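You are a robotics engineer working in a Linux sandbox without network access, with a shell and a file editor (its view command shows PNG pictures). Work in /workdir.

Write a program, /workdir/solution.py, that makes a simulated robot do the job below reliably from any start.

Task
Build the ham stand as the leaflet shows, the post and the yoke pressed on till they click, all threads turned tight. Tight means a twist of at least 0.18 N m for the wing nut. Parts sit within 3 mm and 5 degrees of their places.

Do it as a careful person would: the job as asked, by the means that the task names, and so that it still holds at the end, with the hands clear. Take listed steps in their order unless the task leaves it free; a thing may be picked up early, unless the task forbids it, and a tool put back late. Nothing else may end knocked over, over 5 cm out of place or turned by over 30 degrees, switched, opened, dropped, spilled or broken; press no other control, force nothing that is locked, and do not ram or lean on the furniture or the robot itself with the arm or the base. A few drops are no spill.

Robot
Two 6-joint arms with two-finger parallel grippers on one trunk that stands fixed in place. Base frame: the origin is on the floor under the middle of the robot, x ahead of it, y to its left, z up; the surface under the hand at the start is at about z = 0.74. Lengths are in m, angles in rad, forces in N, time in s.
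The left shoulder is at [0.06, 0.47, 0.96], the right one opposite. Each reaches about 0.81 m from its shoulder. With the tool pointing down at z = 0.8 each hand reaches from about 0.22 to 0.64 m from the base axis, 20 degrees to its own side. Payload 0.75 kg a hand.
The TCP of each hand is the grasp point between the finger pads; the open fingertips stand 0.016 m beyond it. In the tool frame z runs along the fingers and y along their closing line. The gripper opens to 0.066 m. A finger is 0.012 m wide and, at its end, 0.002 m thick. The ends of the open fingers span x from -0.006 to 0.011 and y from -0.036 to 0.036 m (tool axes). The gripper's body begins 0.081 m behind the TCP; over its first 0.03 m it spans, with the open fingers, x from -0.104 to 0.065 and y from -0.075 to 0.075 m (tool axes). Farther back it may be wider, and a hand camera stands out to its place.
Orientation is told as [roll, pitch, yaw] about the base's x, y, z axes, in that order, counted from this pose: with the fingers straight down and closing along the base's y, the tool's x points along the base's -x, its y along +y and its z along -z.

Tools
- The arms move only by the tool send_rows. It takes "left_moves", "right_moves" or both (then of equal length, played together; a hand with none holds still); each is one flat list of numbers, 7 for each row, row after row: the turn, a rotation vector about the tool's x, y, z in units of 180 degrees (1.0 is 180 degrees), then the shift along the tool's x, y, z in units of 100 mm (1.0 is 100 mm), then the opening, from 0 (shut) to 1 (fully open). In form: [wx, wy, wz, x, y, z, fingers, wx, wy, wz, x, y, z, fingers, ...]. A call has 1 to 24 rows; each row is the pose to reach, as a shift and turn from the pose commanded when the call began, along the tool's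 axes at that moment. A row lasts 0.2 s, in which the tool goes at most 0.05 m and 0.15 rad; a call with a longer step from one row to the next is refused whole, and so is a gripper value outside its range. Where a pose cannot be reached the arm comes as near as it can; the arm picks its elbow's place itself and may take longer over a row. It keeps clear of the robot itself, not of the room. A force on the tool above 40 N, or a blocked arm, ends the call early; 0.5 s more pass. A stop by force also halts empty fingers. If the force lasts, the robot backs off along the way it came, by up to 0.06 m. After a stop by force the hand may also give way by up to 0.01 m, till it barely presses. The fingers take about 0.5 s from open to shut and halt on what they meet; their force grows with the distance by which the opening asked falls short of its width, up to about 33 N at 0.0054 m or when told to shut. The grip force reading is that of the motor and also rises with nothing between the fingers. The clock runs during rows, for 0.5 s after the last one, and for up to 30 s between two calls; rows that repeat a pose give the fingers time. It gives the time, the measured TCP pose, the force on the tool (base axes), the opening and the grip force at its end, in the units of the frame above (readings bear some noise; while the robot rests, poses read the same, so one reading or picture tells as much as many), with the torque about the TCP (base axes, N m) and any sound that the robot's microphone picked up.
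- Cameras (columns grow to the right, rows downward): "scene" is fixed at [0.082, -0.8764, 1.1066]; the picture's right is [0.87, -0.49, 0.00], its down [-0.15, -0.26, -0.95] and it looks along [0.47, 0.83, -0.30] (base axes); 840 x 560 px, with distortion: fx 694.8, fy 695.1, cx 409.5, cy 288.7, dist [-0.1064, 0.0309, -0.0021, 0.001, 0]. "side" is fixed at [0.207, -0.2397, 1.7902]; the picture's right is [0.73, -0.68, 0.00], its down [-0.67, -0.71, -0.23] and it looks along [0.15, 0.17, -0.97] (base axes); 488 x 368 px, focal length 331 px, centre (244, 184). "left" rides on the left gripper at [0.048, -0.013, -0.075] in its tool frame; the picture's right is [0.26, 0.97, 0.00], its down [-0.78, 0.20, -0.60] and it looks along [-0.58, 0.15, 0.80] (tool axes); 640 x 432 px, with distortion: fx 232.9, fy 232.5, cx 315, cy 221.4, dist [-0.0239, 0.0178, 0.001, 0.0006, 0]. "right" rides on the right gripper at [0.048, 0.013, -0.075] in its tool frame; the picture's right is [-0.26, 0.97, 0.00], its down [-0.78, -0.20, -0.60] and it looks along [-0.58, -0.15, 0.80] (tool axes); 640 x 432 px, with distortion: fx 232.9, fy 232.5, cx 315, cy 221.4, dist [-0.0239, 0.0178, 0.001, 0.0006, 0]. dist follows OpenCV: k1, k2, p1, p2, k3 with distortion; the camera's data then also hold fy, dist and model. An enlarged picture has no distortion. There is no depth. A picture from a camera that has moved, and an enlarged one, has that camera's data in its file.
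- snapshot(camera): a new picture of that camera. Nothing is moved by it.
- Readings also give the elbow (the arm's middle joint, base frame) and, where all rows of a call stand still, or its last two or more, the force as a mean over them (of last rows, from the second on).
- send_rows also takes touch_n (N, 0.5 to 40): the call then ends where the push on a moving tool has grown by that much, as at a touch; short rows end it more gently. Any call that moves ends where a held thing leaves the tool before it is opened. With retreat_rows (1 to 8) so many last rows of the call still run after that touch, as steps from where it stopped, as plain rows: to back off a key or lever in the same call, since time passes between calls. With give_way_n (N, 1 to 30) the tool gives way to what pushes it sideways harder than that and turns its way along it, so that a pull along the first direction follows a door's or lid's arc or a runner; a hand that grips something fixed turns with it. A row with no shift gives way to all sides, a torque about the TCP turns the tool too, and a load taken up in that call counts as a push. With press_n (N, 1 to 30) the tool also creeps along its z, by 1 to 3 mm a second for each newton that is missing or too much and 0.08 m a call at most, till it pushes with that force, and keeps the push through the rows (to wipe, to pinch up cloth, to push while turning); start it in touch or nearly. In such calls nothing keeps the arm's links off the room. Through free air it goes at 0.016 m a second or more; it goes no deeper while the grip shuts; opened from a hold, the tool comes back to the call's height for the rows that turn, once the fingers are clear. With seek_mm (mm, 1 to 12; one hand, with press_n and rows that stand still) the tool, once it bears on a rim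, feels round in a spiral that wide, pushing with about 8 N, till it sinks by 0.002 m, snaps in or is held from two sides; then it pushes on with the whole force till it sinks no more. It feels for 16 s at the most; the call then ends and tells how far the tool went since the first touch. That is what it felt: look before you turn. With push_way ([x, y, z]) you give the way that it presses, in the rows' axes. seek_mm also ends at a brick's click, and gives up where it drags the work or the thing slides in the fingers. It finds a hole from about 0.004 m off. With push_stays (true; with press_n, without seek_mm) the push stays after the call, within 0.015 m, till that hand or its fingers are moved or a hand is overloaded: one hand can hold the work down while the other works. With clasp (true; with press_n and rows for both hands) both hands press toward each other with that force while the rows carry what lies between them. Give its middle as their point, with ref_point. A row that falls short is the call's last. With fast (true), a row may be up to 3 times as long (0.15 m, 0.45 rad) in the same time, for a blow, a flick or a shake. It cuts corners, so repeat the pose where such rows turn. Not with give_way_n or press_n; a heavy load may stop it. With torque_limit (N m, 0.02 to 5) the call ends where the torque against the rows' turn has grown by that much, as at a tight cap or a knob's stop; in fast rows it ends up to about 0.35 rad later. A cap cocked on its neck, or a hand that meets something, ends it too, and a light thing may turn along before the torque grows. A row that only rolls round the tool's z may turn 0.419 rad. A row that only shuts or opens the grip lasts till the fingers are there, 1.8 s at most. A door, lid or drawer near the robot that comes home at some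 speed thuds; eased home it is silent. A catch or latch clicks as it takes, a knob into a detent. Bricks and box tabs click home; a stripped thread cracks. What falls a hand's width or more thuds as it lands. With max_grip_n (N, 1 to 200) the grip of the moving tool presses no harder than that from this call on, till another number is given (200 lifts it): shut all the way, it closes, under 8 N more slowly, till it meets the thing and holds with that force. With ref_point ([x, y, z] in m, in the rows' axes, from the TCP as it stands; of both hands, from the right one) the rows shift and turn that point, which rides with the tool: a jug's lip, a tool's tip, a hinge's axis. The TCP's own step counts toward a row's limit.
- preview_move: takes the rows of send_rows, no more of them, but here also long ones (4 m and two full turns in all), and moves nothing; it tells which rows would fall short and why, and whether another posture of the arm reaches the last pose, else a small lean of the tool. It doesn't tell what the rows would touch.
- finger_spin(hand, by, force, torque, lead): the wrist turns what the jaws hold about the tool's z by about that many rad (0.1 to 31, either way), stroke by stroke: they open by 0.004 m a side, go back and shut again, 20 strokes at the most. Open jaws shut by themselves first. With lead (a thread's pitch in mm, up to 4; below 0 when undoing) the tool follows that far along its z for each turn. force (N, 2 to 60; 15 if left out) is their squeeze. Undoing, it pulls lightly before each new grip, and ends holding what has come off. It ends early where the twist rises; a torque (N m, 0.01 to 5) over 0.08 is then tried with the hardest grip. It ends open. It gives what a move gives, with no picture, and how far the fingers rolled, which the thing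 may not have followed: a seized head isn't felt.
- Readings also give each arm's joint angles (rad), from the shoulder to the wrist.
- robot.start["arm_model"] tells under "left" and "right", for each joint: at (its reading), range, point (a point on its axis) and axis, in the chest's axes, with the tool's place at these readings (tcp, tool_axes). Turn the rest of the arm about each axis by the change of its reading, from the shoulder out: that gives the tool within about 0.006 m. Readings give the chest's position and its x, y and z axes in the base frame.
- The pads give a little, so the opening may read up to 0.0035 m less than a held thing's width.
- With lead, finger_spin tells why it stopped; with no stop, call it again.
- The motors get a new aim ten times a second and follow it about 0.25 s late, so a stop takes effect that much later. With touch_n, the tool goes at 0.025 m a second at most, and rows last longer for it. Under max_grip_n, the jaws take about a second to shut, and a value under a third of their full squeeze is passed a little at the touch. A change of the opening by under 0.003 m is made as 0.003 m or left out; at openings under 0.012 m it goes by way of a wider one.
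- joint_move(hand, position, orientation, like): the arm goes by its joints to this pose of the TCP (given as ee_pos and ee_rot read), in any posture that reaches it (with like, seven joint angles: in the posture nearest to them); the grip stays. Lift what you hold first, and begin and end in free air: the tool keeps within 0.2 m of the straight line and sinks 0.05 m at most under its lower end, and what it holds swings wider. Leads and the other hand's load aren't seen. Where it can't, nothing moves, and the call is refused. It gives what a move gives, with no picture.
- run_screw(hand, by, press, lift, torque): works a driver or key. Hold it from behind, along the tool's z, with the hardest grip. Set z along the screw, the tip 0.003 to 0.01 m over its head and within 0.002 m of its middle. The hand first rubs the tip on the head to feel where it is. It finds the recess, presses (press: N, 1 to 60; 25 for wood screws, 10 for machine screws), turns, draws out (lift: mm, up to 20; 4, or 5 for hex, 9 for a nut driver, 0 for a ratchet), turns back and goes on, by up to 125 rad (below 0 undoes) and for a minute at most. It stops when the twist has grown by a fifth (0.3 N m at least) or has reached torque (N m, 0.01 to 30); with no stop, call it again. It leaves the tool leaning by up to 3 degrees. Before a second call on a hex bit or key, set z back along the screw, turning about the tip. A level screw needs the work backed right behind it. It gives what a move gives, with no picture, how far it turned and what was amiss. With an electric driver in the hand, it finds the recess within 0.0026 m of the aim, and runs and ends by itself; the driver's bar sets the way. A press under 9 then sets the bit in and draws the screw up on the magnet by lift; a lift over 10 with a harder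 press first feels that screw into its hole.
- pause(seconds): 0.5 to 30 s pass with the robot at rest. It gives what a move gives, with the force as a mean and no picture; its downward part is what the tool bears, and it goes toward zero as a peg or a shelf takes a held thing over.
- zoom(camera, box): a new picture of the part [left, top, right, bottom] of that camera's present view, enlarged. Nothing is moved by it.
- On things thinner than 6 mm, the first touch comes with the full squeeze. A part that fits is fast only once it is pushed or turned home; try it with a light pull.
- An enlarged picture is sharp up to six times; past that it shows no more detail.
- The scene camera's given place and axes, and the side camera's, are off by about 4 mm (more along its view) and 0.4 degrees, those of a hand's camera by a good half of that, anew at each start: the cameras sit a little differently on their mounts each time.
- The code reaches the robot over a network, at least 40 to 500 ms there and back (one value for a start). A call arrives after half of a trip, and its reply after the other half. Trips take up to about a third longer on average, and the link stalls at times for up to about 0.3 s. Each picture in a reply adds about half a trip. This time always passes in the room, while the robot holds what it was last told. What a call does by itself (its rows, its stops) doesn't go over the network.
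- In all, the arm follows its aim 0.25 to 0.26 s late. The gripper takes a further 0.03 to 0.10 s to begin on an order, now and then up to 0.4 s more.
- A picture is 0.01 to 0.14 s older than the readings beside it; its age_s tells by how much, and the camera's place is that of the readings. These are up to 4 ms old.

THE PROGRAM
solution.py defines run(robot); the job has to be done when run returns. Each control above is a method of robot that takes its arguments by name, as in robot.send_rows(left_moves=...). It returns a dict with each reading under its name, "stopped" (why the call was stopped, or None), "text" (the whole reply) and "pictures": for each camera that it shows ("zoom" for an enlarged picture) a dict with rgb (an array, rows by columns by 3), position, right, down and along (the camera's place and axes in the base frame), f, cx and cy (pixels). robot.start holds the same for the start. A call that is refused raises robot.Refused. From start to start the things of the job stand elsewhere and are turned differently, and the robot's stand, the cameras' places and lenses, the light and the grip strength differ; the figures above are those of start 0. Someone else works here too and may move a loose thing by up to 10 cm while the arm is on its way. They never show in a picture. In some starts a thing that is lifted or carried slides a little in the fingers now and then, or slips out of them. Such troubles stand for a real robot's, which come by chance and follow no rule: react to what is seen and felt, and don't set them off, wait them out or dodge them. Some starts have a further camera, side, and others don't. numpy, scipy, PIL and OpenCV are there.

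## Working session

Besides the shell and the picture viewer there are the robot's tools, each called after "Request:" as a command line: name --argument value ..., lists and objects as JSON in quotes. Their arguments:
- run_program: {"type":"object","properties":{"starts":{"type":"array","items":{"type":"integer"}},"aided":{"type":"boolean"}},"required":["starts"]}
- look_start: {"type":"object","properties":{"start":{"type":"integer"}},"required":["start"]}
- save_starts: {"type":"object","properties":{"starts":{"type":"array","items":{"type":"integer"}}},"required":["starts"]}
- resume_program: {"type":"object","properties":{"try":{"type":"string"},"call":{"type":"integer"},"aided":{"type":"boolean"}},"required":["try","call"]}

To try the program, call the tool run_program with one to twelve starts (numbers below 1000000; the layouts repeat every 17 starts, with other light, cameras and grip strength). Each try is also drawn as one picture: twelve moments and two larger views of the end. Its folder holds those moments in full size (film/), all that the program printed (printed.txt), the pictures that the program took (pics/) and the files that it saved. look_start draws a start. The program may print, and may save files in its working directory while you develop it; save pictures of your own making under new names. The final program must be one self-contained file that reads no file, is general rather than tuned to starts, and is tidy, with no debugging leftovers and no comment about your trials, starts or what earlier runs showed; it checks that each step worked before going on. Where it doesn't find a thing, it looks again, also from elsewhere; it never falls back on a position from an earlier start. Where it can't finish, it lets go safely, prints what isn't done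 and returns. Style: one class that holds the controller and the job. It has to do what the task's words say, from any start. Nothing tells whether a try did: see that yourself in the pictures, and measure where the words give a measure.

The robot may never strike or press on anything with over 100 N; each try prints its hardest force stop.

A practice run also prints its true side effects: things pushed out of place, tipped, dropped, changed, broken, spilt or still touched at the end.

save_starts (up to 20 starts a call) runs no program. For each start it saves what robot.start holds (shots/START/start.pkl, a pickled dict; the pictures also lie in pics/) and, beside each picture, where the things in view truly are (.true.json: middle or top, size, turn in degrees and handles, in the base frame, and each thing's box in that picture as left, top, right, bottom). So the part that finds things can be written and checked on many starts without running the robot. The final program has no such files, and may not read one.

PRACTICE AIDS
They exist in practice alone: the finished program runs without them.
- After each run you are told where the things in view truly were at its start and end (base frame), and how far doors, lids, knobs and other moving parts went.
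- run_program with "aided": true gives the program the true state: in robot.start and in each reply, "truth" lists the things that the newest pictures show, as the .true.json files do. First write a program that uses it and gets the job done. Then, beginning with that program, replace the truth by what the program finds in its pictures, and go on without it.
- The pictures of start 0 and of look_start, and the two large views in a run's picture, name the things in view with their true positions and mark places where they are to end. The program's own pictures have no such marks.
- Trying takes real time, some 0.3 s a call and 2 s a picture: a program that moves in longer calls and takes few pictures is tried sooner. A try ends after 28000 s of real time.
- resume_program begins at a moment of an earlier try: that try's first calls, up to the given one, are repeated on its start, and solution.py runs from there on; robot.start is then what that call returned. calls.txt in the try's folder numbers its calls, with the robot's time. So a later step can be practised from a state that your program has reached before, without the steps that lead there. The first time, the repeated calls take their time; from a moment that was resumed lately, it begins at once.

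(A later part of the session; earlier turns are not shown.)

```bash
cd /workdir; cat src/c_state.py
```

```text
# ---------------------------------------------------------------- the controller

SEEN, PROVEN, SURE = 0.42, 0.55, 0.7
FINEST = 0.33 * MM
APPROACH, LIFT, BERTH, CIRCLING = 0.055, 0.03, 0.008, 0.002
RISES = (0.04, 0.09, 0.14, 0.2, 0.27)
SLANTS = [(0, 0), (0.15, 0), (0.35, 0), (0.2, 0.2), (0.2, -0.2), (0.02, 0.15), (0.02, -0.15)]
ASKEW = np.radians(18)
PATIENCE = 7
WANDER = np.array([1.5, 1.5, 2, 3, 3, 3]) * 1e-3
ARM_ERRORS = np.r_[np.radians([1.2, 1.2, 1.2, 3.5, 1.2, 3.5]), np.radians([0, 0.15, 0.3, 0.4, 0.4, 0]), WANDER]
ON_SUPPORT = spread((1, 1, 0.001), (0.001, 0.001, 1.5))
IN_HAND = spread((1, 0.2, 1), (0.6, 2, 0.6))
ANY_WAY = spread(1, 2)
COARSE, FINE = spread((1.5, 1.5, 1), 2), spread((0.5, 0.5, 1), 0.8)

# Poses of the left hand, mirrored for the right: place, turn towards the middle, lean ahead and lean aside.
AT_REST = (0.3, 0.42, 1.03, 0, 0, 0)
VIEWS = [(0.27, 0.36, 1.04, 0, 0.2, 0), (0.27, 0.1, 1.04, 0.2, 0.2, 0), (0.45, 0.1, 1.03, 0.2, 0.25, 0),
         (0.48, 0.38, 1.03, 0, 0.25, 0)]
MORE_VIEWS = [(0.27, 0.23, 1.06, 0, 0.3, 0), (0.38, 0.22, 1.06, 0, 0.2, 0), (0.28, 0.0, 1.04, 0.4, 0.3, 0),
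              (0.5, 0.24, 1.05, 0, 0.35, 0), (0.36, 0.5, 1.05, 0, 0.2, 0), (0.52, 0.46, 1.02, 1.3, 0.3, 0)]


class HamStand:
    """The robot's picture of the scene, its moves and the job."""

    def __init__(self, robot):
        self.robot, self.reply, self.clicked = robot, robot.start, False
        self.nodes, self.P, self.cameras = [], np.zeros((0, 0)), {}
        self.arms = [self.add_arm(name) for name in SIDES]
        for name in ('side', 'scene'):
            if name in robot.start['pictures']:
                self.add_camera(name, None, spread((3, 3, 6), 0.35))
        self.things = [self.add_thing(kind) for kind in [*SHAPES, 'nut']]
        self.board = self.things[0]
        self.assembly = self.board.model
        self.unknown, self.berth = np.ones(VOXELS.shape[:3], bool), BERTH

    # ------------------------------------------------------------ a tree of frames under one Kalman filter

    def add_node(self, name, parent, T, deviations, **more):
        first = len(self.P)
        self.P = np.pad(self.P, (0, len(deviations)))
        self.P[first:, first:] = np.diag(np.square(deviations))
        node = Bag(name=name, parent=parent, T=T, at=slice(first, len(self.P)), basis=np.eye(6), errors=None, **more)
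        self.nodes.append(node)
        return node

    def add_arm(self, name):
        """An arm's errors are, for each joint, an offset, a sag under torque and a part that wanders with posture."""
        shoulder = shift(np.add(self.robot.start['chest position'], (0.06, 0.47 * SIDES[name], 0)))
        base = self.add_node(name + ' shoulder', None, shoulder, spread(2, 0.3))
        arm = self.add_node(name, base, np.eye(4), ARM_ERRORS, shoulder=shoulder, held=None, leg=None, command=None,
                            opening=1.0, gap=self.robot.start[name + '_finger_gap'])
        arm.errors, arm.q = np.zeros(18), self.joints_in(self.robot.start, arm)
        arm.tool = self.add_node(name + ' tool', arm, np.eye(4), spread(1.5, 0.5))
        self.refresh(arm)
        arm.camera = self.add_camera(name, arm, spread(2.2, 0.25))
        return arm

    def add_camera(self, name, arm, deviations):
        lens = view_of(self.robot.start['pictures'][name])
        T = inv(arm.shoulder @ tool_of(arm.q)) @ lens.T if arm else lens.T
        self.cameras[name] = self.add_node(name, arm.tool if arm else None, T, deviations, lens=lens, arm=arm)
        return self.cameras[name]

    def add_thing(self, kind):
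        return self.add_node(kind, None, np.eye(4), ANY_WAY, model=edge_model(*SHAPES[kind]), found=False, seat=None,
                             fast=False, sought=False, slack=ON_SUPPORT, doubts=np.zeros((2, 1000)))

    @staticmethod
    def joints_in(reply, arm):
        mirror = -SIDES[arm.name]
        return np.delete(reply[arm.name + '_joint angles'], 2) * [mirror, 1, 1, mirror, 1, mirror]

    @staticmethod
    def load_of(arm):
        return PARTS[arm.held.name].mass if arm.held else 0.0

    def refresh(self, arm):
        torque = mechanics(arm.q, self.load_of(arm))[1]
        weights = np.c_[np.eye(6), np.diag(torque), np.eye(6)]
        arm.slip = weights @ arm.errors
        arm.T = tool_of(arm.q + arm.slip)
        arm.basis = np.kron(np.eye(2), arm.T[:3, :3].T) @ mechanics(arm.q + arm.slip)[0] @ weights

    def sense(self, arm, q):
        """Takes in new joint readings; the wandering errors are the less certain the farther the joints went."""
        moved = abs(q - arm.q)
        kept, wander = np.exp(-moved.sum() / 1.5), np.arange(arm.at.stop - 6, arm.at.stop)
        arm.errors[12:] *= kept
        self.P[wander] *= kept
        self.P[:, wander] *= kept
        self.P[wander, wander] += (1 - kept ** 2) * WANDER ** 2 + 0.2 * np.minimum(moved, 0.0015) ** 2
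        arm.q = q
        self.refresh(arm)

    def note(self, reply):
        self.reply = reply
        self.clicked |= any(sound in str(reply.get('heard')) for sound in ('snap', 'click'))
        for arm in self.arms:
            arm.gap = reply[arm.name + '_finger_gap']
            self.sense(arm, self.joints_in(reply, arm))
        return reply

    def pose(self, node):
        return self.pose(node.parent) @ node.T if node.parent else node.T

    def sensitivity(self, node, viewer, point):
        """How a point of a node moves, as another node sees it, with the filter's state."""
        A = np.zeros((6, len(self.P)))
        for link, sign in ((node, 1), (viewer, -1)):
            while link:
                A[:, link.at] += sign * carry_over(self.pose(link), point) @ link.basis
                link = link.parent
        return A

    def update(self, A, fit):
        """Takes in a fit; as the filter is linear, no single one may shrink the uncertainty more than tenfold."""
        PA = self.P @ A.T
        gain = PA @ inv(np.eye(6) + 1.01 * fit.information @ A @ PA)
        change = gain @ fit.pull
        self.P -= gain @ fit.information @ PA.T
        self.P = (self.P + self.P.T) / 2
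        for node in self.nodes:
            if node.errors is None:
                node.T = node.T @ nudge(np.eye(4), change[node.at])
            else:
                node.errors += change[node.at]
                self.refresh(node)

    def loosen(self, thing, deviations):
        """Grants that a thing may have moved about its middle; the deviations are in the axes of what bears it."""
        A = inv(carry_over(thing.T, apply(thing.T, thing.model.centre))) * deviations
        self.P[thing.at, thing.at] += A @ A.T

    def put(self, thing, parent, T, slack, amount):
        """Notes that a thing now is at T, on the table, on another thing or in a hand, and which ways it can move."""
        thing.parent, thing.T = parent, inv(self.pose(parent)) @ T if parent else T
        thing.found, thing.slack = True, slack
        self.P[thing.at], self.P[:, thing.at] = 0, 0
        self.loosen(thing, amount * slack + spread(0.1, 0.1))

    # ------------------------------------------------------------ looking

    def take(self, camera, points=None):
        """A whole picture, or an enlarged one around some points."""
        if points is None:
            picture = self.robot.snapshot(camera=camera.name)['pictures'][camera.name]
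        else:
            lens = camera.lens
            lens.T = self.pose(camera)
            pixels, depth = project(lens, points)
            pixels, least = pixels.clip(0, lens.size), max(1 / 6, lens.f * FINEST / max(np.median(depth), 0.05))
            size = lens.size * min(1, max(least, *(np.ptp(pixels, axis=0) * 1.15 + 24) / lens.size))
            corner = np.clip((pixels.min(0) + pixels.max(0) - size) / 2, 0, lens.size - size)
            part = [int(v) for v in (*corner, *(corner + size))]
            picture = self.robot.zoom(camera=camera.name, box=part)['pictures']['zoom']
        view = view_of(picture)
        view.camera, view.T = camera, self.pose(camera)
        return view

    def corners(self, *things):
        return np.concatenate([apply(self.pose(thing), thing.model.corners) for thing in things])

    def screens(self, view, but=None):
        """What may stand in the way of a view, each as body, pose and margin."""
        screens = [(thing.model, self.pose(thing), (0.8 if self.holder(thing) else -0.3) * MM) for thing in self.things
                   if thing.found and thing is not but and not (thing.fast and but is self.board)]
        for arm in self.arms:
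            T, own = self.pose(arm.tool), view.camera is arm.camera
            screens.append((body_of(finger_solids(arm.gap)), T, (0.8 if own else 4) * MM))
            if not own:
                forearm = self.pose(arm.parent) @ joint_frames(arm.q + arm.slip)[2]
                screens += [(PALM_BODY, T, 8 * MM), (FOREARM_BODY, forearm, 10 * MM)]
        return screens

    def measure(self, view, thing):
        """Fits a thing where it is expected, or else near by. Gives the score, or None if it is out of sight.

        The board is fitted together with all that is mounted on it, and never to the edges of a held part. As its long
        edges also fit at wrong places, it has to fit well while its place is vague.
        """
        T, screens = self.pose(thing), self.screens(view, thing)
        model = self.assembly if thing is self.board else thing.model
        held = view.camera.arm and view.camera.arm.held
        view.covered = None
        if held and held is not thing:
            view.covered = cv2.dilate(silhouette(view, held.model, self.pose(held)), np.ones((5, 5)))
        A = self.sensitivity(thing, view.camera, T[:3, 3])
        covariance = A @ self.P @ A.T + np.diag(spread(0.05, 0.05) ** 2)
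        fit = fit_edges(view, model, T, covariance, screens)
        if fit and fit.score < SURE:
            axes = (T @ inv(thing.T))[:3, :3]
            moves = carry_over(frame(apply(T, thing.model.centre), axes), T[:3, 3]) * 5 * thing.slack
            moved = fit_edges(view, model, T, covariance + moves @ moves.T, screens)
            if moved and moved.score > max(SEEN + 0.05, fit.score + 0.08) and moved.count > 0.7 * fit.count:
                self.loosen(thing, 5 * thing.slack)
                fit = moved
        vague = thing is self.board and np.trace(covariance[:3, :3]) > (9 * MM) ** 2
        if not fit or fit.score < (SURE if vague else SEEN):
            return 0 if fit and fit.count > 40 else None
        self.update(A, fit)
        view.T = self.pose(view.camera)
        return fit.score

    def measure_fingers(self, arm):
        """Finds how the camera sits on the hand from the outline of the open fingers."""
        blades = edge_model(finger_solids(arm.gap)[::3])
        blades.crease[:] = False
        for _ in range(2):
            view = self.take(arm.camera, apply(self.pose(arm.tool), box((-8, 25), (-45, 45), (-20, 20)) * MM))
            T = self.pose(arm.tool)
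            A = self.sensitivity(arm.tool, arm.camera, T[:3, 3])
            fit = fit_edges(view, blades, T, A @ self.P @ A.T, [])
            if fit and fit.score > SEEN:
                self.update(A, fit)

    def blobs_like(self, view, thing):
        """Unexplained patches of a thing's colour and size, each with the best resting poses for its outline."""
        view.colours = view.colours or colours_of(view)
        known, hands = np.ones(view.size[::-1], bool), np.zeros(view.size[::-1], bool)
        for body, T, margin in self.screens(view, thing):
            if body is not self.board.model:
                covered = cv2.dilate(silhouette(view, body, T), np.ones((5, 5))) > 0
                known, hands = known & ~covered, hands | covered & (margin > 0)
        part, board = PARTS[thing.name], np.zeros_like(known)
        if self.board.found and thing is not self.board:
            board = cv2.dilate(silhouette(view, self.board.model, self.pose(self.board)), np.ones((3, 3))) > 0
        mask = known & view.colours[part.colour] & ~(board & (part.colour == 'wood'))
        count, labels, stats, centres = cv2.connectedComponentsWithStats(
            cv2.morphologyEx(np.uint8(mask), cv2.MORPH_OPEN, np.ones((3, 3))))
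        blobs, clear = [], np.pad((view.colours['table'] | board) & known | ~known & ~hands, 6)
        for k in range(1, count):
            blob = labels == k
            level = BOARD_TOP if board[blob].mean() > 0.7 else TABLE
            place = point_at(view, centres[k], level + 0.012)
            share = stats[k, cv2.CC_STAT_AREA] * (project(view, place)[1] / view.f / MM) ** 2 / part.area
            if 0.2 < place[0] < 0.8 and abs(place[1]) < 0.62 and 0.2 < share < 3:
                away = cv2.distanceTransform(np.pad(np.uint8(~blob), 6, constant_values=1), cv2.DIST_L2, 3)
                if clear[(away > 2) & (away < 6)].mean() > (0.4 if thing is self.board else 0.7):
                    rests = [(raised(T, level), period) for T, period in part.rests + part.stands]
                    blobs.append(outline_matches(view, thing.model, rests, place, blob, known))
        return sorted((matches for matches in blobs if matches[0][0] > 0.6), key=lambda matches: -matches[0][0])

    def search(self, view, thing):
        """Seeks a missing thing in a whole picture and checks the likely places in enlarged ones."""
        for matches in self.blobs_like(view, thing)[:3]:
            guesses = []
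            for rating, T in matches:
                if rating > matches[0][0] - 0.2 and all(norm(offset(T, other)[3:]) > 0.3 for other in guesses):
                    guesses.append(T)
            near = self.take(view.camera, apply(guesses[0], thing.model.corners))
            fits = [(self.try_guess(near, thing, T), T) for T in guesses[:8]]
            fit, T = max(fits, key=lambda pair: pair[0].score if pair[0] else 0)
            rivals = [other.score for other, guess in fits if other and norm(offset(guess, T)[3:]) > 1]
            if fit and fit.score > PROVEN and not (thing is self.board and fit.score < max(rivals, default=0) + 0.04):
                on_board = apply(T, thing.model.corners)[:, 2].min() > TABLE + 0.012
                thing.seat = None
                self.put(thing, self.board if on_board else None, T, ON_SUPPORT, 20)
                self.update(self.sensitivity(thing, view.camera, T[:3, 3]), fit)
                view.T = near.T = self.pose(view.camera)
                self.measure(near, thing)
                return True
        return bool(thing.seat) and self.find_on_seat(view.camera, thing)

    def find_on_seat(self, camera, thing):
        """Seeks a part where it was put on; on a pin or a stud it may have turned by any angle."""
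        T, play = self.pose(thing), thing.seat.play
        view = self.take(camera, self.corners(thing))
        fits = [self.try_guess(view, thing, T @ R) for R in ALL_ROUND[:12 if play[5] > np.radians(1) else 1]]
        fit = max(fits, key=lambda fit: fit.score if fit else 0)
        if not fit or fit.score < PROVEN:
            return False
        self.put(thing, self.board, T @ turn(Z, heading(fit.T) - heading(T)), play, 3)
        thing.found = (self.measure(view, thing) or 0) > SEEN
        return thing.found

    def try_guess(self, view, thing, T):
        """Fits a thing from a resting pose whose outline roughly agrees with the picture."""
        screens = self.screens(view, thing)
        points = edge_points(view, thing.model, T, screens, 5)
        if len(points.J) < 10:
            return None
        A = self.sensitivity(None, view.camera, T[:3, 3])
        J = points.J[:, :6] * (points.depth / view.f / (0.05 * thing.model.radius + 2.5 * MM))[:, None]
        prior = inv(A @ self.P @ A.T + np.diag((20 * ON_SUPPORT + spread(0.3, 0.2)) ** 2)) + J.T @ J / len(J)
        return fit_edges(view, thing.model, T, inv(prior), screens)

    def review(self, camera):
        """Takes a whole picture: checks the known things, seeks the missing ones and notes where the table is free."""
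        view = self.take(camera)
        for thing in self.things:
            if thing.found and not thing.seat and not self.holder(thing):
                score = self.measure(view, thing)
                thing.found = score is None or not camera.arm or score > (PROVEN if thing is self.board else SEEN)
            if not thing.found and (self.board.found or thing is self.board):
                self.search(view, thing)
        view.T = self.pose(camera)
        pixels, depth = project(view, VOXELS)
        inside = in_picture(view, pixels, depth)
        pixels = tuple(np.rint(pixels[inside]).astype(int).T[::-1])
        free = (view.colours or colours_of(view))['table'][pixels]
        for thing in self.things:
            if thing.found and camera.arm and not self.holder(thing):
                beside = grown(footprint(self.corners(thing)), 0.04)[cells_of(VOXELS[inside])]
                free |= cv2.dilate(silhouette(view, thing.model, self.pose(thing)), np.ones((5, 5)))[pixels] & beside > 0
        self.unknown[inside] &= ~free
```

```bash
cd /workdir; cat src/g_job.py; cat dev/wrap.py
```

```text
    # ------------------------------------------------------------ the job

    def survey(self):
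        """Looks the table over with both hands."""
        for arm in self.arms:
            self.anchor(arm)
        self.follow(*((arm, [self.joints_at(arm, self.station(arm, *AT_REST))]) for arm in self.arms))
        self.search(self.take(self.cameras['scene']), self.board)
        for arm in self.arms:
            for view in VIEWS:
                self.follow((arm, [self.joints_at(arm, self.station(arm, *view))]))
                if view is VIEWS[0]:
                    self.measure_fingers(arm)
                self.review(arm.camera)
            self.retire(arm)
        self.review(self.cameras['scene'])

    def viewpoints(self, place):
        """Leads the free hands to one viewpoint after another, beginning with those that look at a place."""
        views = [(arm, self.station(arm, *view)) for arm in self.arms if not arm.held for view in VIEWS + MORE_VIEWS]
        for arm, T in sorted(views, key=lambda view: norm(apply(view[1], (-0.03, 0, 0.28))[:2] - place[:2])):
            if self.crowding(arm, T[None], FULL_OPENING, self.room(), 0.01)[0] < np.inf:
                self.retire(*(other for other in self.arms if other is not arm and not other.held))
                self.travel(arm, T, FULL_OPENING)
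                yield arm.camera

    def find(self, thing):
        """Looks for a lost thing from where the nearer hand is, and then from elsewhere."""
        place, thing.sought = self.pose(thing)[:3, 3], True
        nearer = min(self.arms, key=lambda arm: norm(self.pose(arm.tool)[:3, 3] - place))
        first = self.cameras['scene'] if thing is self.board or nearer.held else nearer.camera
        for camera in itertools.chain([first], self.viewpoints(place), [self.cameras['scene']]):
            self.review(camera)
            if thing.found:
                return
        raise RuntimeError(f'the {thing.name} is nowhere to be seen')

    def carry(self, thing, plan):
        """Takes the leg that a plan gives for a part. If another part is in the way, that one is moved instead."""
        leg, place = plan(self.room(thing)), apply(self.pose(thing), thing.model.centre)
        if not leg and self.holder(thing):
            leg = self.to_free_place(thing, self.room(thing), NOWHERE)
        for other in sorted(self.loose_parts(), key=lambda other: norm(self.pose(other)[:3, 3] - place)):
            hope = not leg and other is not thing and not self.holder(thing) and plan(self.room(thing, other))
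            if hope:
                needed = footprint(self.corners(thing), apply(hope.goal, thing.model.corners))
                leg = self.to_free_place(other, self.room(other), grown(needed, 0.04))
        if not leg:
            raise RuntimeError(f'there is no way to move the {thing.name}')
        self.pick(leg.thing, leg)
        (self.insert if leg.seat else self.set_down)(leg.thing, leg)

    def park(self, thing, area=NOWHERE, planned=()):
        self.carry(thing, lambda room: self.to_free_place(thing, room, area, planned))

    def bring_board_near(self):
        """Takes one step towards having the board within easy reach. Tells whether any was needed."""
        sweep = stage = self.work_place()
        if not sweep:
            return False
        pin, wall = (handle.cost < np.inf for handle in self.handles_for(sweep.path))
        if not (pin and wall):
            stage = self.sweep(sweep.path[0] @ shift((0.06 if pin else -0.06, 0, 0)), self.room())
        in_way = self.held_parts() + stage.in_way
        if in_way:
            self.park(in_way[0], sweep.area | stage.area)
        else:
            self.slide(stage.path)
        return True

    def fetch_early(self):
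        """Moves a part that the post would cut off from the hands. Tells whether there was one."""
        seats = self.open_seats()
        for thing in self.loose_parts():
            last = max(k for k, seat in enumerate(seats) if seat.kind == thing.name)
            if last and not self.to_seat(thing, seats[last], self.room(*self.loose_parts(), planned=seats[:last])):
                self.park(thing, planned=seats[:last])
                return True
        return False

    def mount(self, seat):
        """Takes one leg of a part's way to its seat."""
        fitting = [thing for thing in self.loose_parts() if thing.name == seat.kind]
        thing = max(fitting, key=lambda thing: bool(self.holder(thing)))
        self.carry(thing, lambda room: self.to_seat(thing, seat, room))

    def secure(self, thing):
        """Finishes the step of a part that has been put on."""
        if thing.seat.fastening == 'click':
            self.press_home(thing)
        elif thing.seat.fastening == 'thread':
            self.tighten(thing)
        else:
            self.check_seat(thing, self.camera_on(thing))

    def camera_on(self, thing):
        return next(self.viewpoints(self.pose(thing)[:3, 3]), self.cameras['scene'])

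    def inspect(self):
        """Looks whether the parts that merely sit in their places still do, and takes the hands away."""
        for thing in self.things:
            if thing.name in ('cradle', 'brace'):
                self.check_seat(thing, self.camera_on(thing))
        self.retire(*self.arms)

    def recover(self):
        """Gets the hands back into free air after a mishap."""
        for arm in self.arms:
            self.anchor(arm)
            if arm.held and arm.gap < arm.leg.width - 5 * MM:
                self.put(arm.held, None, self.pose(arm.held), ON_SUPPORT, 1)
                arm.held.found, arm.held = False, None
            if arm.held:
                arm.held.doubts[arm.leg.index] += 3
                self.lift(arm, LIFT)
            elif arm.leg:
                self.let_go(arm)
                self.back_off(arm)

    def held_parts(self):
        return [arm.held for arm in self.arms if arm.held]

    def loose_parts(self):
        return [thing for thing in self.things[1:] if not thing.seat]

    def open_seats(self):
        return [seat for seat in SEATS if not any(thing.seat is seat and thing.fast for thing in self.things)]

    def step(self):
        """Does the next thing that is to be done. Tells whether the job is finished."""
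        missing = [thing for thing in self.things if not thing.found]
        unsettled = [thing for thing in self.things if thing.seat and not thing.fast]
        seats, held = self.open_seats(), self.held_parts()
        if missing:
            self.find(missing[0])
        elif held and (unsettled or held[0].name != seats[0].kind or self.is_askew(self.holder(held[0]))):
            self.park(held[0])
        elif unsettled:
            self.secure(unsettled[0])
        elif not seats:
            self.inspect()
            return True
        elif not (seats == SEATS and self.bring_board_near() or seats[0].kind == 'post' and not held and self.fetch_early()):
            self.mount(seats[0])
        return False

    def give_up(self):
        """Puts down what is held and takes the hands away, as far as that still works."""
        steps = [self.recover, *(lambda arm=arm: arm.held and self.park(arm.held) for arm in self.arms),
                 lambda: self.retire(*self.arms)]
        for step in steps:
            try:
                step()
            except (RuntimeError, self.robot.Refused) as trouble:
                print('While stopping:', trouble)
        print('Not done:', ', '.join(seat.kind for seat in self.open_seats()) or 'the last check')

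    def work(self):
        """Goes on step by step; each part may meet with a few mishaps."""
        self.survey()
        mishaps, shaken = [], False
        for _ in range(120):
            try:
                if shaken:
                    self.recover()
                shaken = False
                if self.step():
                    print('The ham stand is built.')
                    return
                self.berth = BERTH
            except (RuntimeError, self.robot.Refused) as trouble:
                print('Mishap:', trouble)
                mishaps.append(len(self.open_seats()))
                shaken, self.berth = True, self.berth + 0.006 if 'force' in str(trouble) else BERTH
                if mishaps.count(mishaps[-1]) > PATIENCE:
                    break
        self.give_up()


def run(robot):
    HamStand(robot).work()
"""dev wrapper: logs, overlays, checkpoints"""
import sys,time,pickle,glob,os,traceback,gzip
import main
from main import *
np.set_printoptions(linewidth=200,suppress=True,precision=2)
TRUE=dict(board='ham stand board',ring='glide ring',cradle='swivel cradle',post='wooden post',brace='wooden brace',yoke='hoof yoke',bar='clamp bar',nut='wing nut')
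class Spy:
    def __init__(s,r): s.r=r; s.start=r.start; s.Refused=r.Refused; s.n=0; s.log=None
    def __getattr__(s,k):
        f=getattr(s.r,k)
        def g(**a):
            r=f(**a); s.n+=1; s.last=r
            odd=[l for l in r.get('text','').split('\n') if l.strip() and not l.startswith(('clock','left_','right_','chest','left joints','right joints'))]; keys={a:r[a] for a in r if a not in s.start and 'mean force' not in a and 'joints allow' not in a}
            if k not in('zoom','snapshot') and (odd or keys or r.get('stopped')): s.log('  !!',k,r.get('stopped'),keys,' | '.join(odd)[:400])
            return r
        return g
class Dev(HamStand):
    def __init__(s,robot,run=None,call=None):
        s.f=open('log.txt','w',buffering=1); s.t0=time.time(); s.np_=0; s.view=None; s.reply=robot.start
        spy=Spy(robot); spy.log=s.log
        if run:
            s.robot=spy; spy.n=call; s.__dict__.update(undump(glob.glob(f'/workdir/runs/{run}*/state{call:03d}.pkl')[0])); s.view=None
            for t in s.things: t.__dict__.setdefault('fast',bool(t.seat))
            reattach(s)
            for a in s.arms: a.__dict__.setdefault('leg',None)
        else: super().__init__(spy)
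        ff=main.fit_edges
        def fe(view,model,guess,cov,screens):
            r=ff(view,model,guess,cov,screens)
            if r: r.guess=guess; r.cov=cov
            s.fits.append((model,r,screens,guess)); return r
        main.fit_edges=fe; s.fits=[]
    def log(s,*a): print('[%d %.0fs r%.0f]'%(s.robot.n,s.reply['clock'],time.time()-s.t0),*a,file=s.f)
    def flush(s):
        v=s.view
        if v is not None:
            im=((v.rgb[...,::-1]/255.)**.7*255).astype(np.uint8).copy()
            for pix,col in v.marks:
                for u in pix: cv2.circle(im,tuple(np.rint(u*16).astype(int)),11,col,-1,cv2.LINE_AA,4)
            cv2.putText(im,'%d %s %s'%(v.id,v.camera.name,' '.join(v.notes)),(3,14),0,.45,(0,0,0),3); cv2.putText(im,'%d %s %s'%(v.id,v.camera.name,' '.join(v.notes)),(3,14),0,.45,(0,255,255),1)
            cv2.imwrite('v%03d.jpg'%v.id,im,[1,88])
    def take(s,camera,points=None):
        v=super().take(camera,points); v.id=s.robot.n; v.marks=[]; v.notes=[]; s.view=v; s.flush()
        s.dump('snap%03d.pkl'%v.id,shot=Bag(rgb=v.rgb,f=v.f,centre=v.centre,T=v.T,camera=camera)); return v
    def mark(s,view,model,T,screens,col,note):
        view.marks.append((edge_points(view,model,T,screens,4).pixels,col)); view.notes.append(note); s.view=view; s.flush()
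    def update(s,A,fit):
        C=A@s.P@A.T; g=fit.pull; H=fit.information
        try: s.m2=g@np.linalg.lstsq(H+H@C@H,g,rcond=1e-12)[0]
        except Exception: s.m2=-1
        s.used=fit; super().update(A,fit)
    def measure(s,view,thing):
        s.fits=[]; s.used=None; r=super().measure(view,thing)
        if r is not None:
            f=s.used or s.fits[0][1]; d=offset(f.guess,f.T); d[:3]=apply(f.T,thing.model.centre)-apply(f.guess,thing.model.centre)
            s.log('   v%d %s %s'%(view.id,view.camera.name,thing.name),' '.join('%.2f'%x[1].score for x in s.fits if x[1]),'n',f.count,'d',(d*np.r_[[1e3]*3,[57.3]*3]).round(1),'m2 %.0f'%s.m2 if s.used else 'REJ','MOVED' if len(s.fits)>1 and s.used is s.fits[1][1] else '')
            s.mark(view,s.fits[0][0],s.pose(thing),s.screens(view,thing),(255,0,255) if s.used else (0,0,255),'%s %.2f'%(thing.name,r))
        return r
    def measure_fingers(s,arm):
        s.fits=[]; T=arm.camera.T.copy(); super().measure_fingers(arm)
        s.log('fingers',[f[1] and '%.2f'%f[1].score for f in s.fits],offset(T,arm.camera.T)*1e3)
        s.mark(s.view,s.fits[-1][0],s.pose(arm.tool),[],(255,0,255),'fingers')
    def try_guess(s,view,thing,T):
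        f=super().try_guess(view,thing,T); s.log('   guess v%d'%view.id,thing.name,T[:2,3],f and '%.2f %d'%(f.score,f.count)); return f
    def blobs_like(s,view,thing):
        b=super().blobs_like(view,thing); s.log('  blobs v%d'%view.id,thing.name,[(round(float(m[0][0]),2),m[0][1][:2,3].round(2).tolist()) for m in b]); return b
    def follow(s,*paths,**k):
        super().follow(*paths,**k)
        for arm,p in paths: s.log('  follow',arm.name,'miss',((arm.q-p[-1])*1e3).round(1),'mm',((tool_of(arm.q)-tool_of(p[-1]))[:3,3]*1e3).round(1),'F',s.reply[arm.name+'_force'])
    def send(s,tracks,**k):
        q0=[a.q for a,_ in tracks]; c0=[a.command for a,_ in tracks]; r=super().send(tracks,**k)
        with open('moves.pkl','ab') as f:
            for (a,rows),q,c in zip(tracks,q0,c0): pickle.dump(dict(n=s.robot.n,arm=a.name,q0=q,c0=c,rows=np.array(rows),q=a.q,load=s.load_of(a),F=s.reply[a.name+'_force'],M=s.reply[a.name+'_ft_torque'],caller=sys._getframe(1).f_code.co_name,free=sys._getframe(1).f_locals.get('free')),f)
        return r
    def report(s):
        for t in s.things:
            T=s.pose(t); s.log('thing',t.name,t.found,(apply(T,t.model.centre)*1e3).round(1),'yaw %.1f'%np.degrees(np.arctan2(T[1,0],T[0,0])),'tilt %.1f'%np.degrees(tilt(T)))
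        for a in s.arms: s.log('arm',a.name,np.degrees(a.errors[:12]),'base',offset(a.shoulder,a.parent.T)*1e3,'tool',offset(np.eye(4),a.tool.T)*1e3)
    def dump(s,name,**more):
        d={k:v for k,v in s.__dict__.items() if k not in('robot','f','t0','view','fits','used','args','shot','error','assembly')}; d.update(more); d['reply']={k:v for k,v in s.reply.items() if k!='pictures'}
        names={id(t.model):t.name for t in s.things}; names.update({id(c.lens.rgb):'none' for c in s.cameras.values()}); names.update({id(c.lens.channels):'none' for c in s.cameras.values()})
        names.update({id(x):k for k,x in enumerate(SEATS)})
        class Pk(pickle.Pickler):
            def persistent_id(p,o): return names.get(id(o))
        with gzip.open(name,'wb',1) as f: Pk(f).dump(d)
    def save(s,tag='',**more):
        s.dump('state%03d.pkl'%s.robot.n,**more); s.log('SAVED',tag)
def reattach(s):
    s.__dict__.setdefault("berth",BERTH)
    for t in s.things:
        if t.parent is not None and t.parent is not s.board and t.seat: t.T=inv(s.pose(s.board))@s.pose(t); t.parent=s.board
    s.assembly=joined([(s.board.model,UPRIGHT)]+[(t.model,t.T) for t in s.things if t.__dict__.get('fast')])
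MODELS={}
def undump(name):
    class Up(pickle.Unpickler):
        def persistent_load(p,k):
            if isinstance(k,int): return SEATS[k]
            if k!='none' and k not in MODELS: MODELS[k]=edge_model(*SHAPES[k])
            return MODELS.get(k)
    return Up(gzip.open(name,'rb')).load()
def snap(run,k,cls=HamStand):
    """state and view as they were when picture k was taken"""
    s=cls.__new__(cls); s.__dict__.update(undump(glob.glob(f'/workdir/runs/{run}*/snap{k:03d}.pkl')[0])); w=s.shot; reattach(s)
    v=view_of(dict(rgb=w.rgb,f=w.f,cx=w.centre[0]+.5,cy=w.centre[1]+.5,position=w.T[:3,3],right=w.T[:3,0],down=w.T[:3,1],along=w.T[:3,2])); v.camera=w.camera; v.colours=None
    return s,v
def paint(v,items,up=1):
    im=cv2.resize(((v.rgb[...,::-1]/255.)**.7*255).astype(np.uint8),None,fx=up,fy=up,interpolation=cv2.INTER_CUBIC)
    for m,T,sc in items:
        for u in edge_points(v,m,T,sc,3).pixels: cv2.circle(im,tuple(np.rint(((u+.5)*up-.5)*16).astype(int)),10,(255,0,255),-1,cv2.LINE_AA,4)
    return im
def _trace(name,fmt):
    def f(s,*a,**k):
        s.log('>',name,fmt(s,*a,**k)); s.dump('state%03d.pkl'%s.robot.n,args=a); return getattr(HamStand,name)(s,*a,**k)
    setattr(Dev,name,f)
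def _leg(l): return '%s g%d seat %d'%(l.arm.name,l.index[1],bool(l.seat))+' goal %s'%l.goal[:3,3].round(3)
_trace('pick',lambda s,t,l:t.name+' '+_leg(l)+' lean %.0f'%np.degrees(tilt(s.pose(t)@l.hold)))
_trace('set_down',lambda s,t,l:t.name)
_trace('insert',lambda s,t,l:t.name+' lean %.0f'%np.degrees(tilt(l.goal@l.hold)))
_trace('press_home',lambda s,t:t.name)
_trace('slide',lambda s,p:'%s -> %s'%(apply(p[0],MORTISE*MM).round(3),apply(p[-1],MORTISE*MM).round(3)))
def _wrap(name,fmt):
    def f(s,*a,**k):
        r=getattr(HamStand,name)(s,*a,**k); s.log('  ',name,fmt(s,r,*a,**k)); return r
    setattr(Dev,name,f)
U=np.r_[[1e3]*3,[57.3]*3]
_wrap('set_fingers',lambda s,r,a,g:'%s ask %.1f gap %.1f F %.1f'%(a.name,g*1e3,a.gap*1e3,s.reply[a.name+'_grip_force']))
_wrap('height_over',lambda s,r,a,seat,goal:(s.off_seat(a.held,goal)*U).round(1))
_wrap('set_fast',lambda s,r,t,f:f and (t.name,(s.off_seat(t,t.seat.T)*U).round(1)))
_wrap('centre',lambda s,r,t,h:round(h*1e3,1))
_wrap('push',lambda s,r,a,T,f,*b,**k:'%s N: left %s F %s'%(f,(offset(T,s.pose(a.tool))*U).round(1),s.reply[a.name+'_force']))
_wrap('press',lambda s,r,a,f,p:'%s N: F %s z %.1f'%(f,s.reply[a.name+'_force'],s.pose(a.tool)[2,3]*1e3))
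def _trim(s,arm,T,point,tol):
    e=lambda:(carry_over(shift(s.pose(arm.tool)[:3,3]),point)@offset(s.pose(arm.tool),T)*U).round(1); a=e(); q=arm.q
    r=HamStand.trim(s,arm,T,point,tol); s.log('   trim',a,'->',*((e(),((arm.q-q)*1e3).round(0)) if r else ['ok'])); return r
Dev.trim=_trim
def _study(s,arm,seat):
    HamStand.study(s,arm,seat); t=arm.held; A=s.sensitivity(t,s.board,apply(s.pose(t),t.model.corners[:,2].min()*UP))[:2]; s.log('   doubt %.2f'%(1e3*np.sqrt(np.trace(A@s.P@A.T))))
Dev.study=_study

def _step(s):
    try: return HamStand.step(s)
    except Exception as e:
        s.log('TROUBLE',e,[(x.name,x.lineno) for x in traceback.extract_tb(e.__traceback__) if 'main' in x.filename]); s.dump('state%03d.pkl'%s.robot.n,args=()); raise
Dev.step=_step
def _survey(s):
    if s.robot.n==0: HamStand.survey(s); s.report(); s.save()
Dev.survey=_survey
_trace('tighten',lambda s,t:'')
_trace('inspect',lambda s:'')
_trace('find',lambda s,t:t.name)
_wrap('roll',lambda s,r,a,q,g,**k:'to %.2f q6 %.3f M %.2f gap %.1f'%(q,a.q[5],s.twist(a),a.gap*1e3))
_wrap('find_on_seat',lambda s,r,c,t:r)
def go(robot,*a,cls=Dev):
    s=cls(robot,*a); main.PATIENCE=6
    try: s.work()
    except Exception: traceback.print_exc(file=sys.stdout)
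    s.report(); s.save()
```

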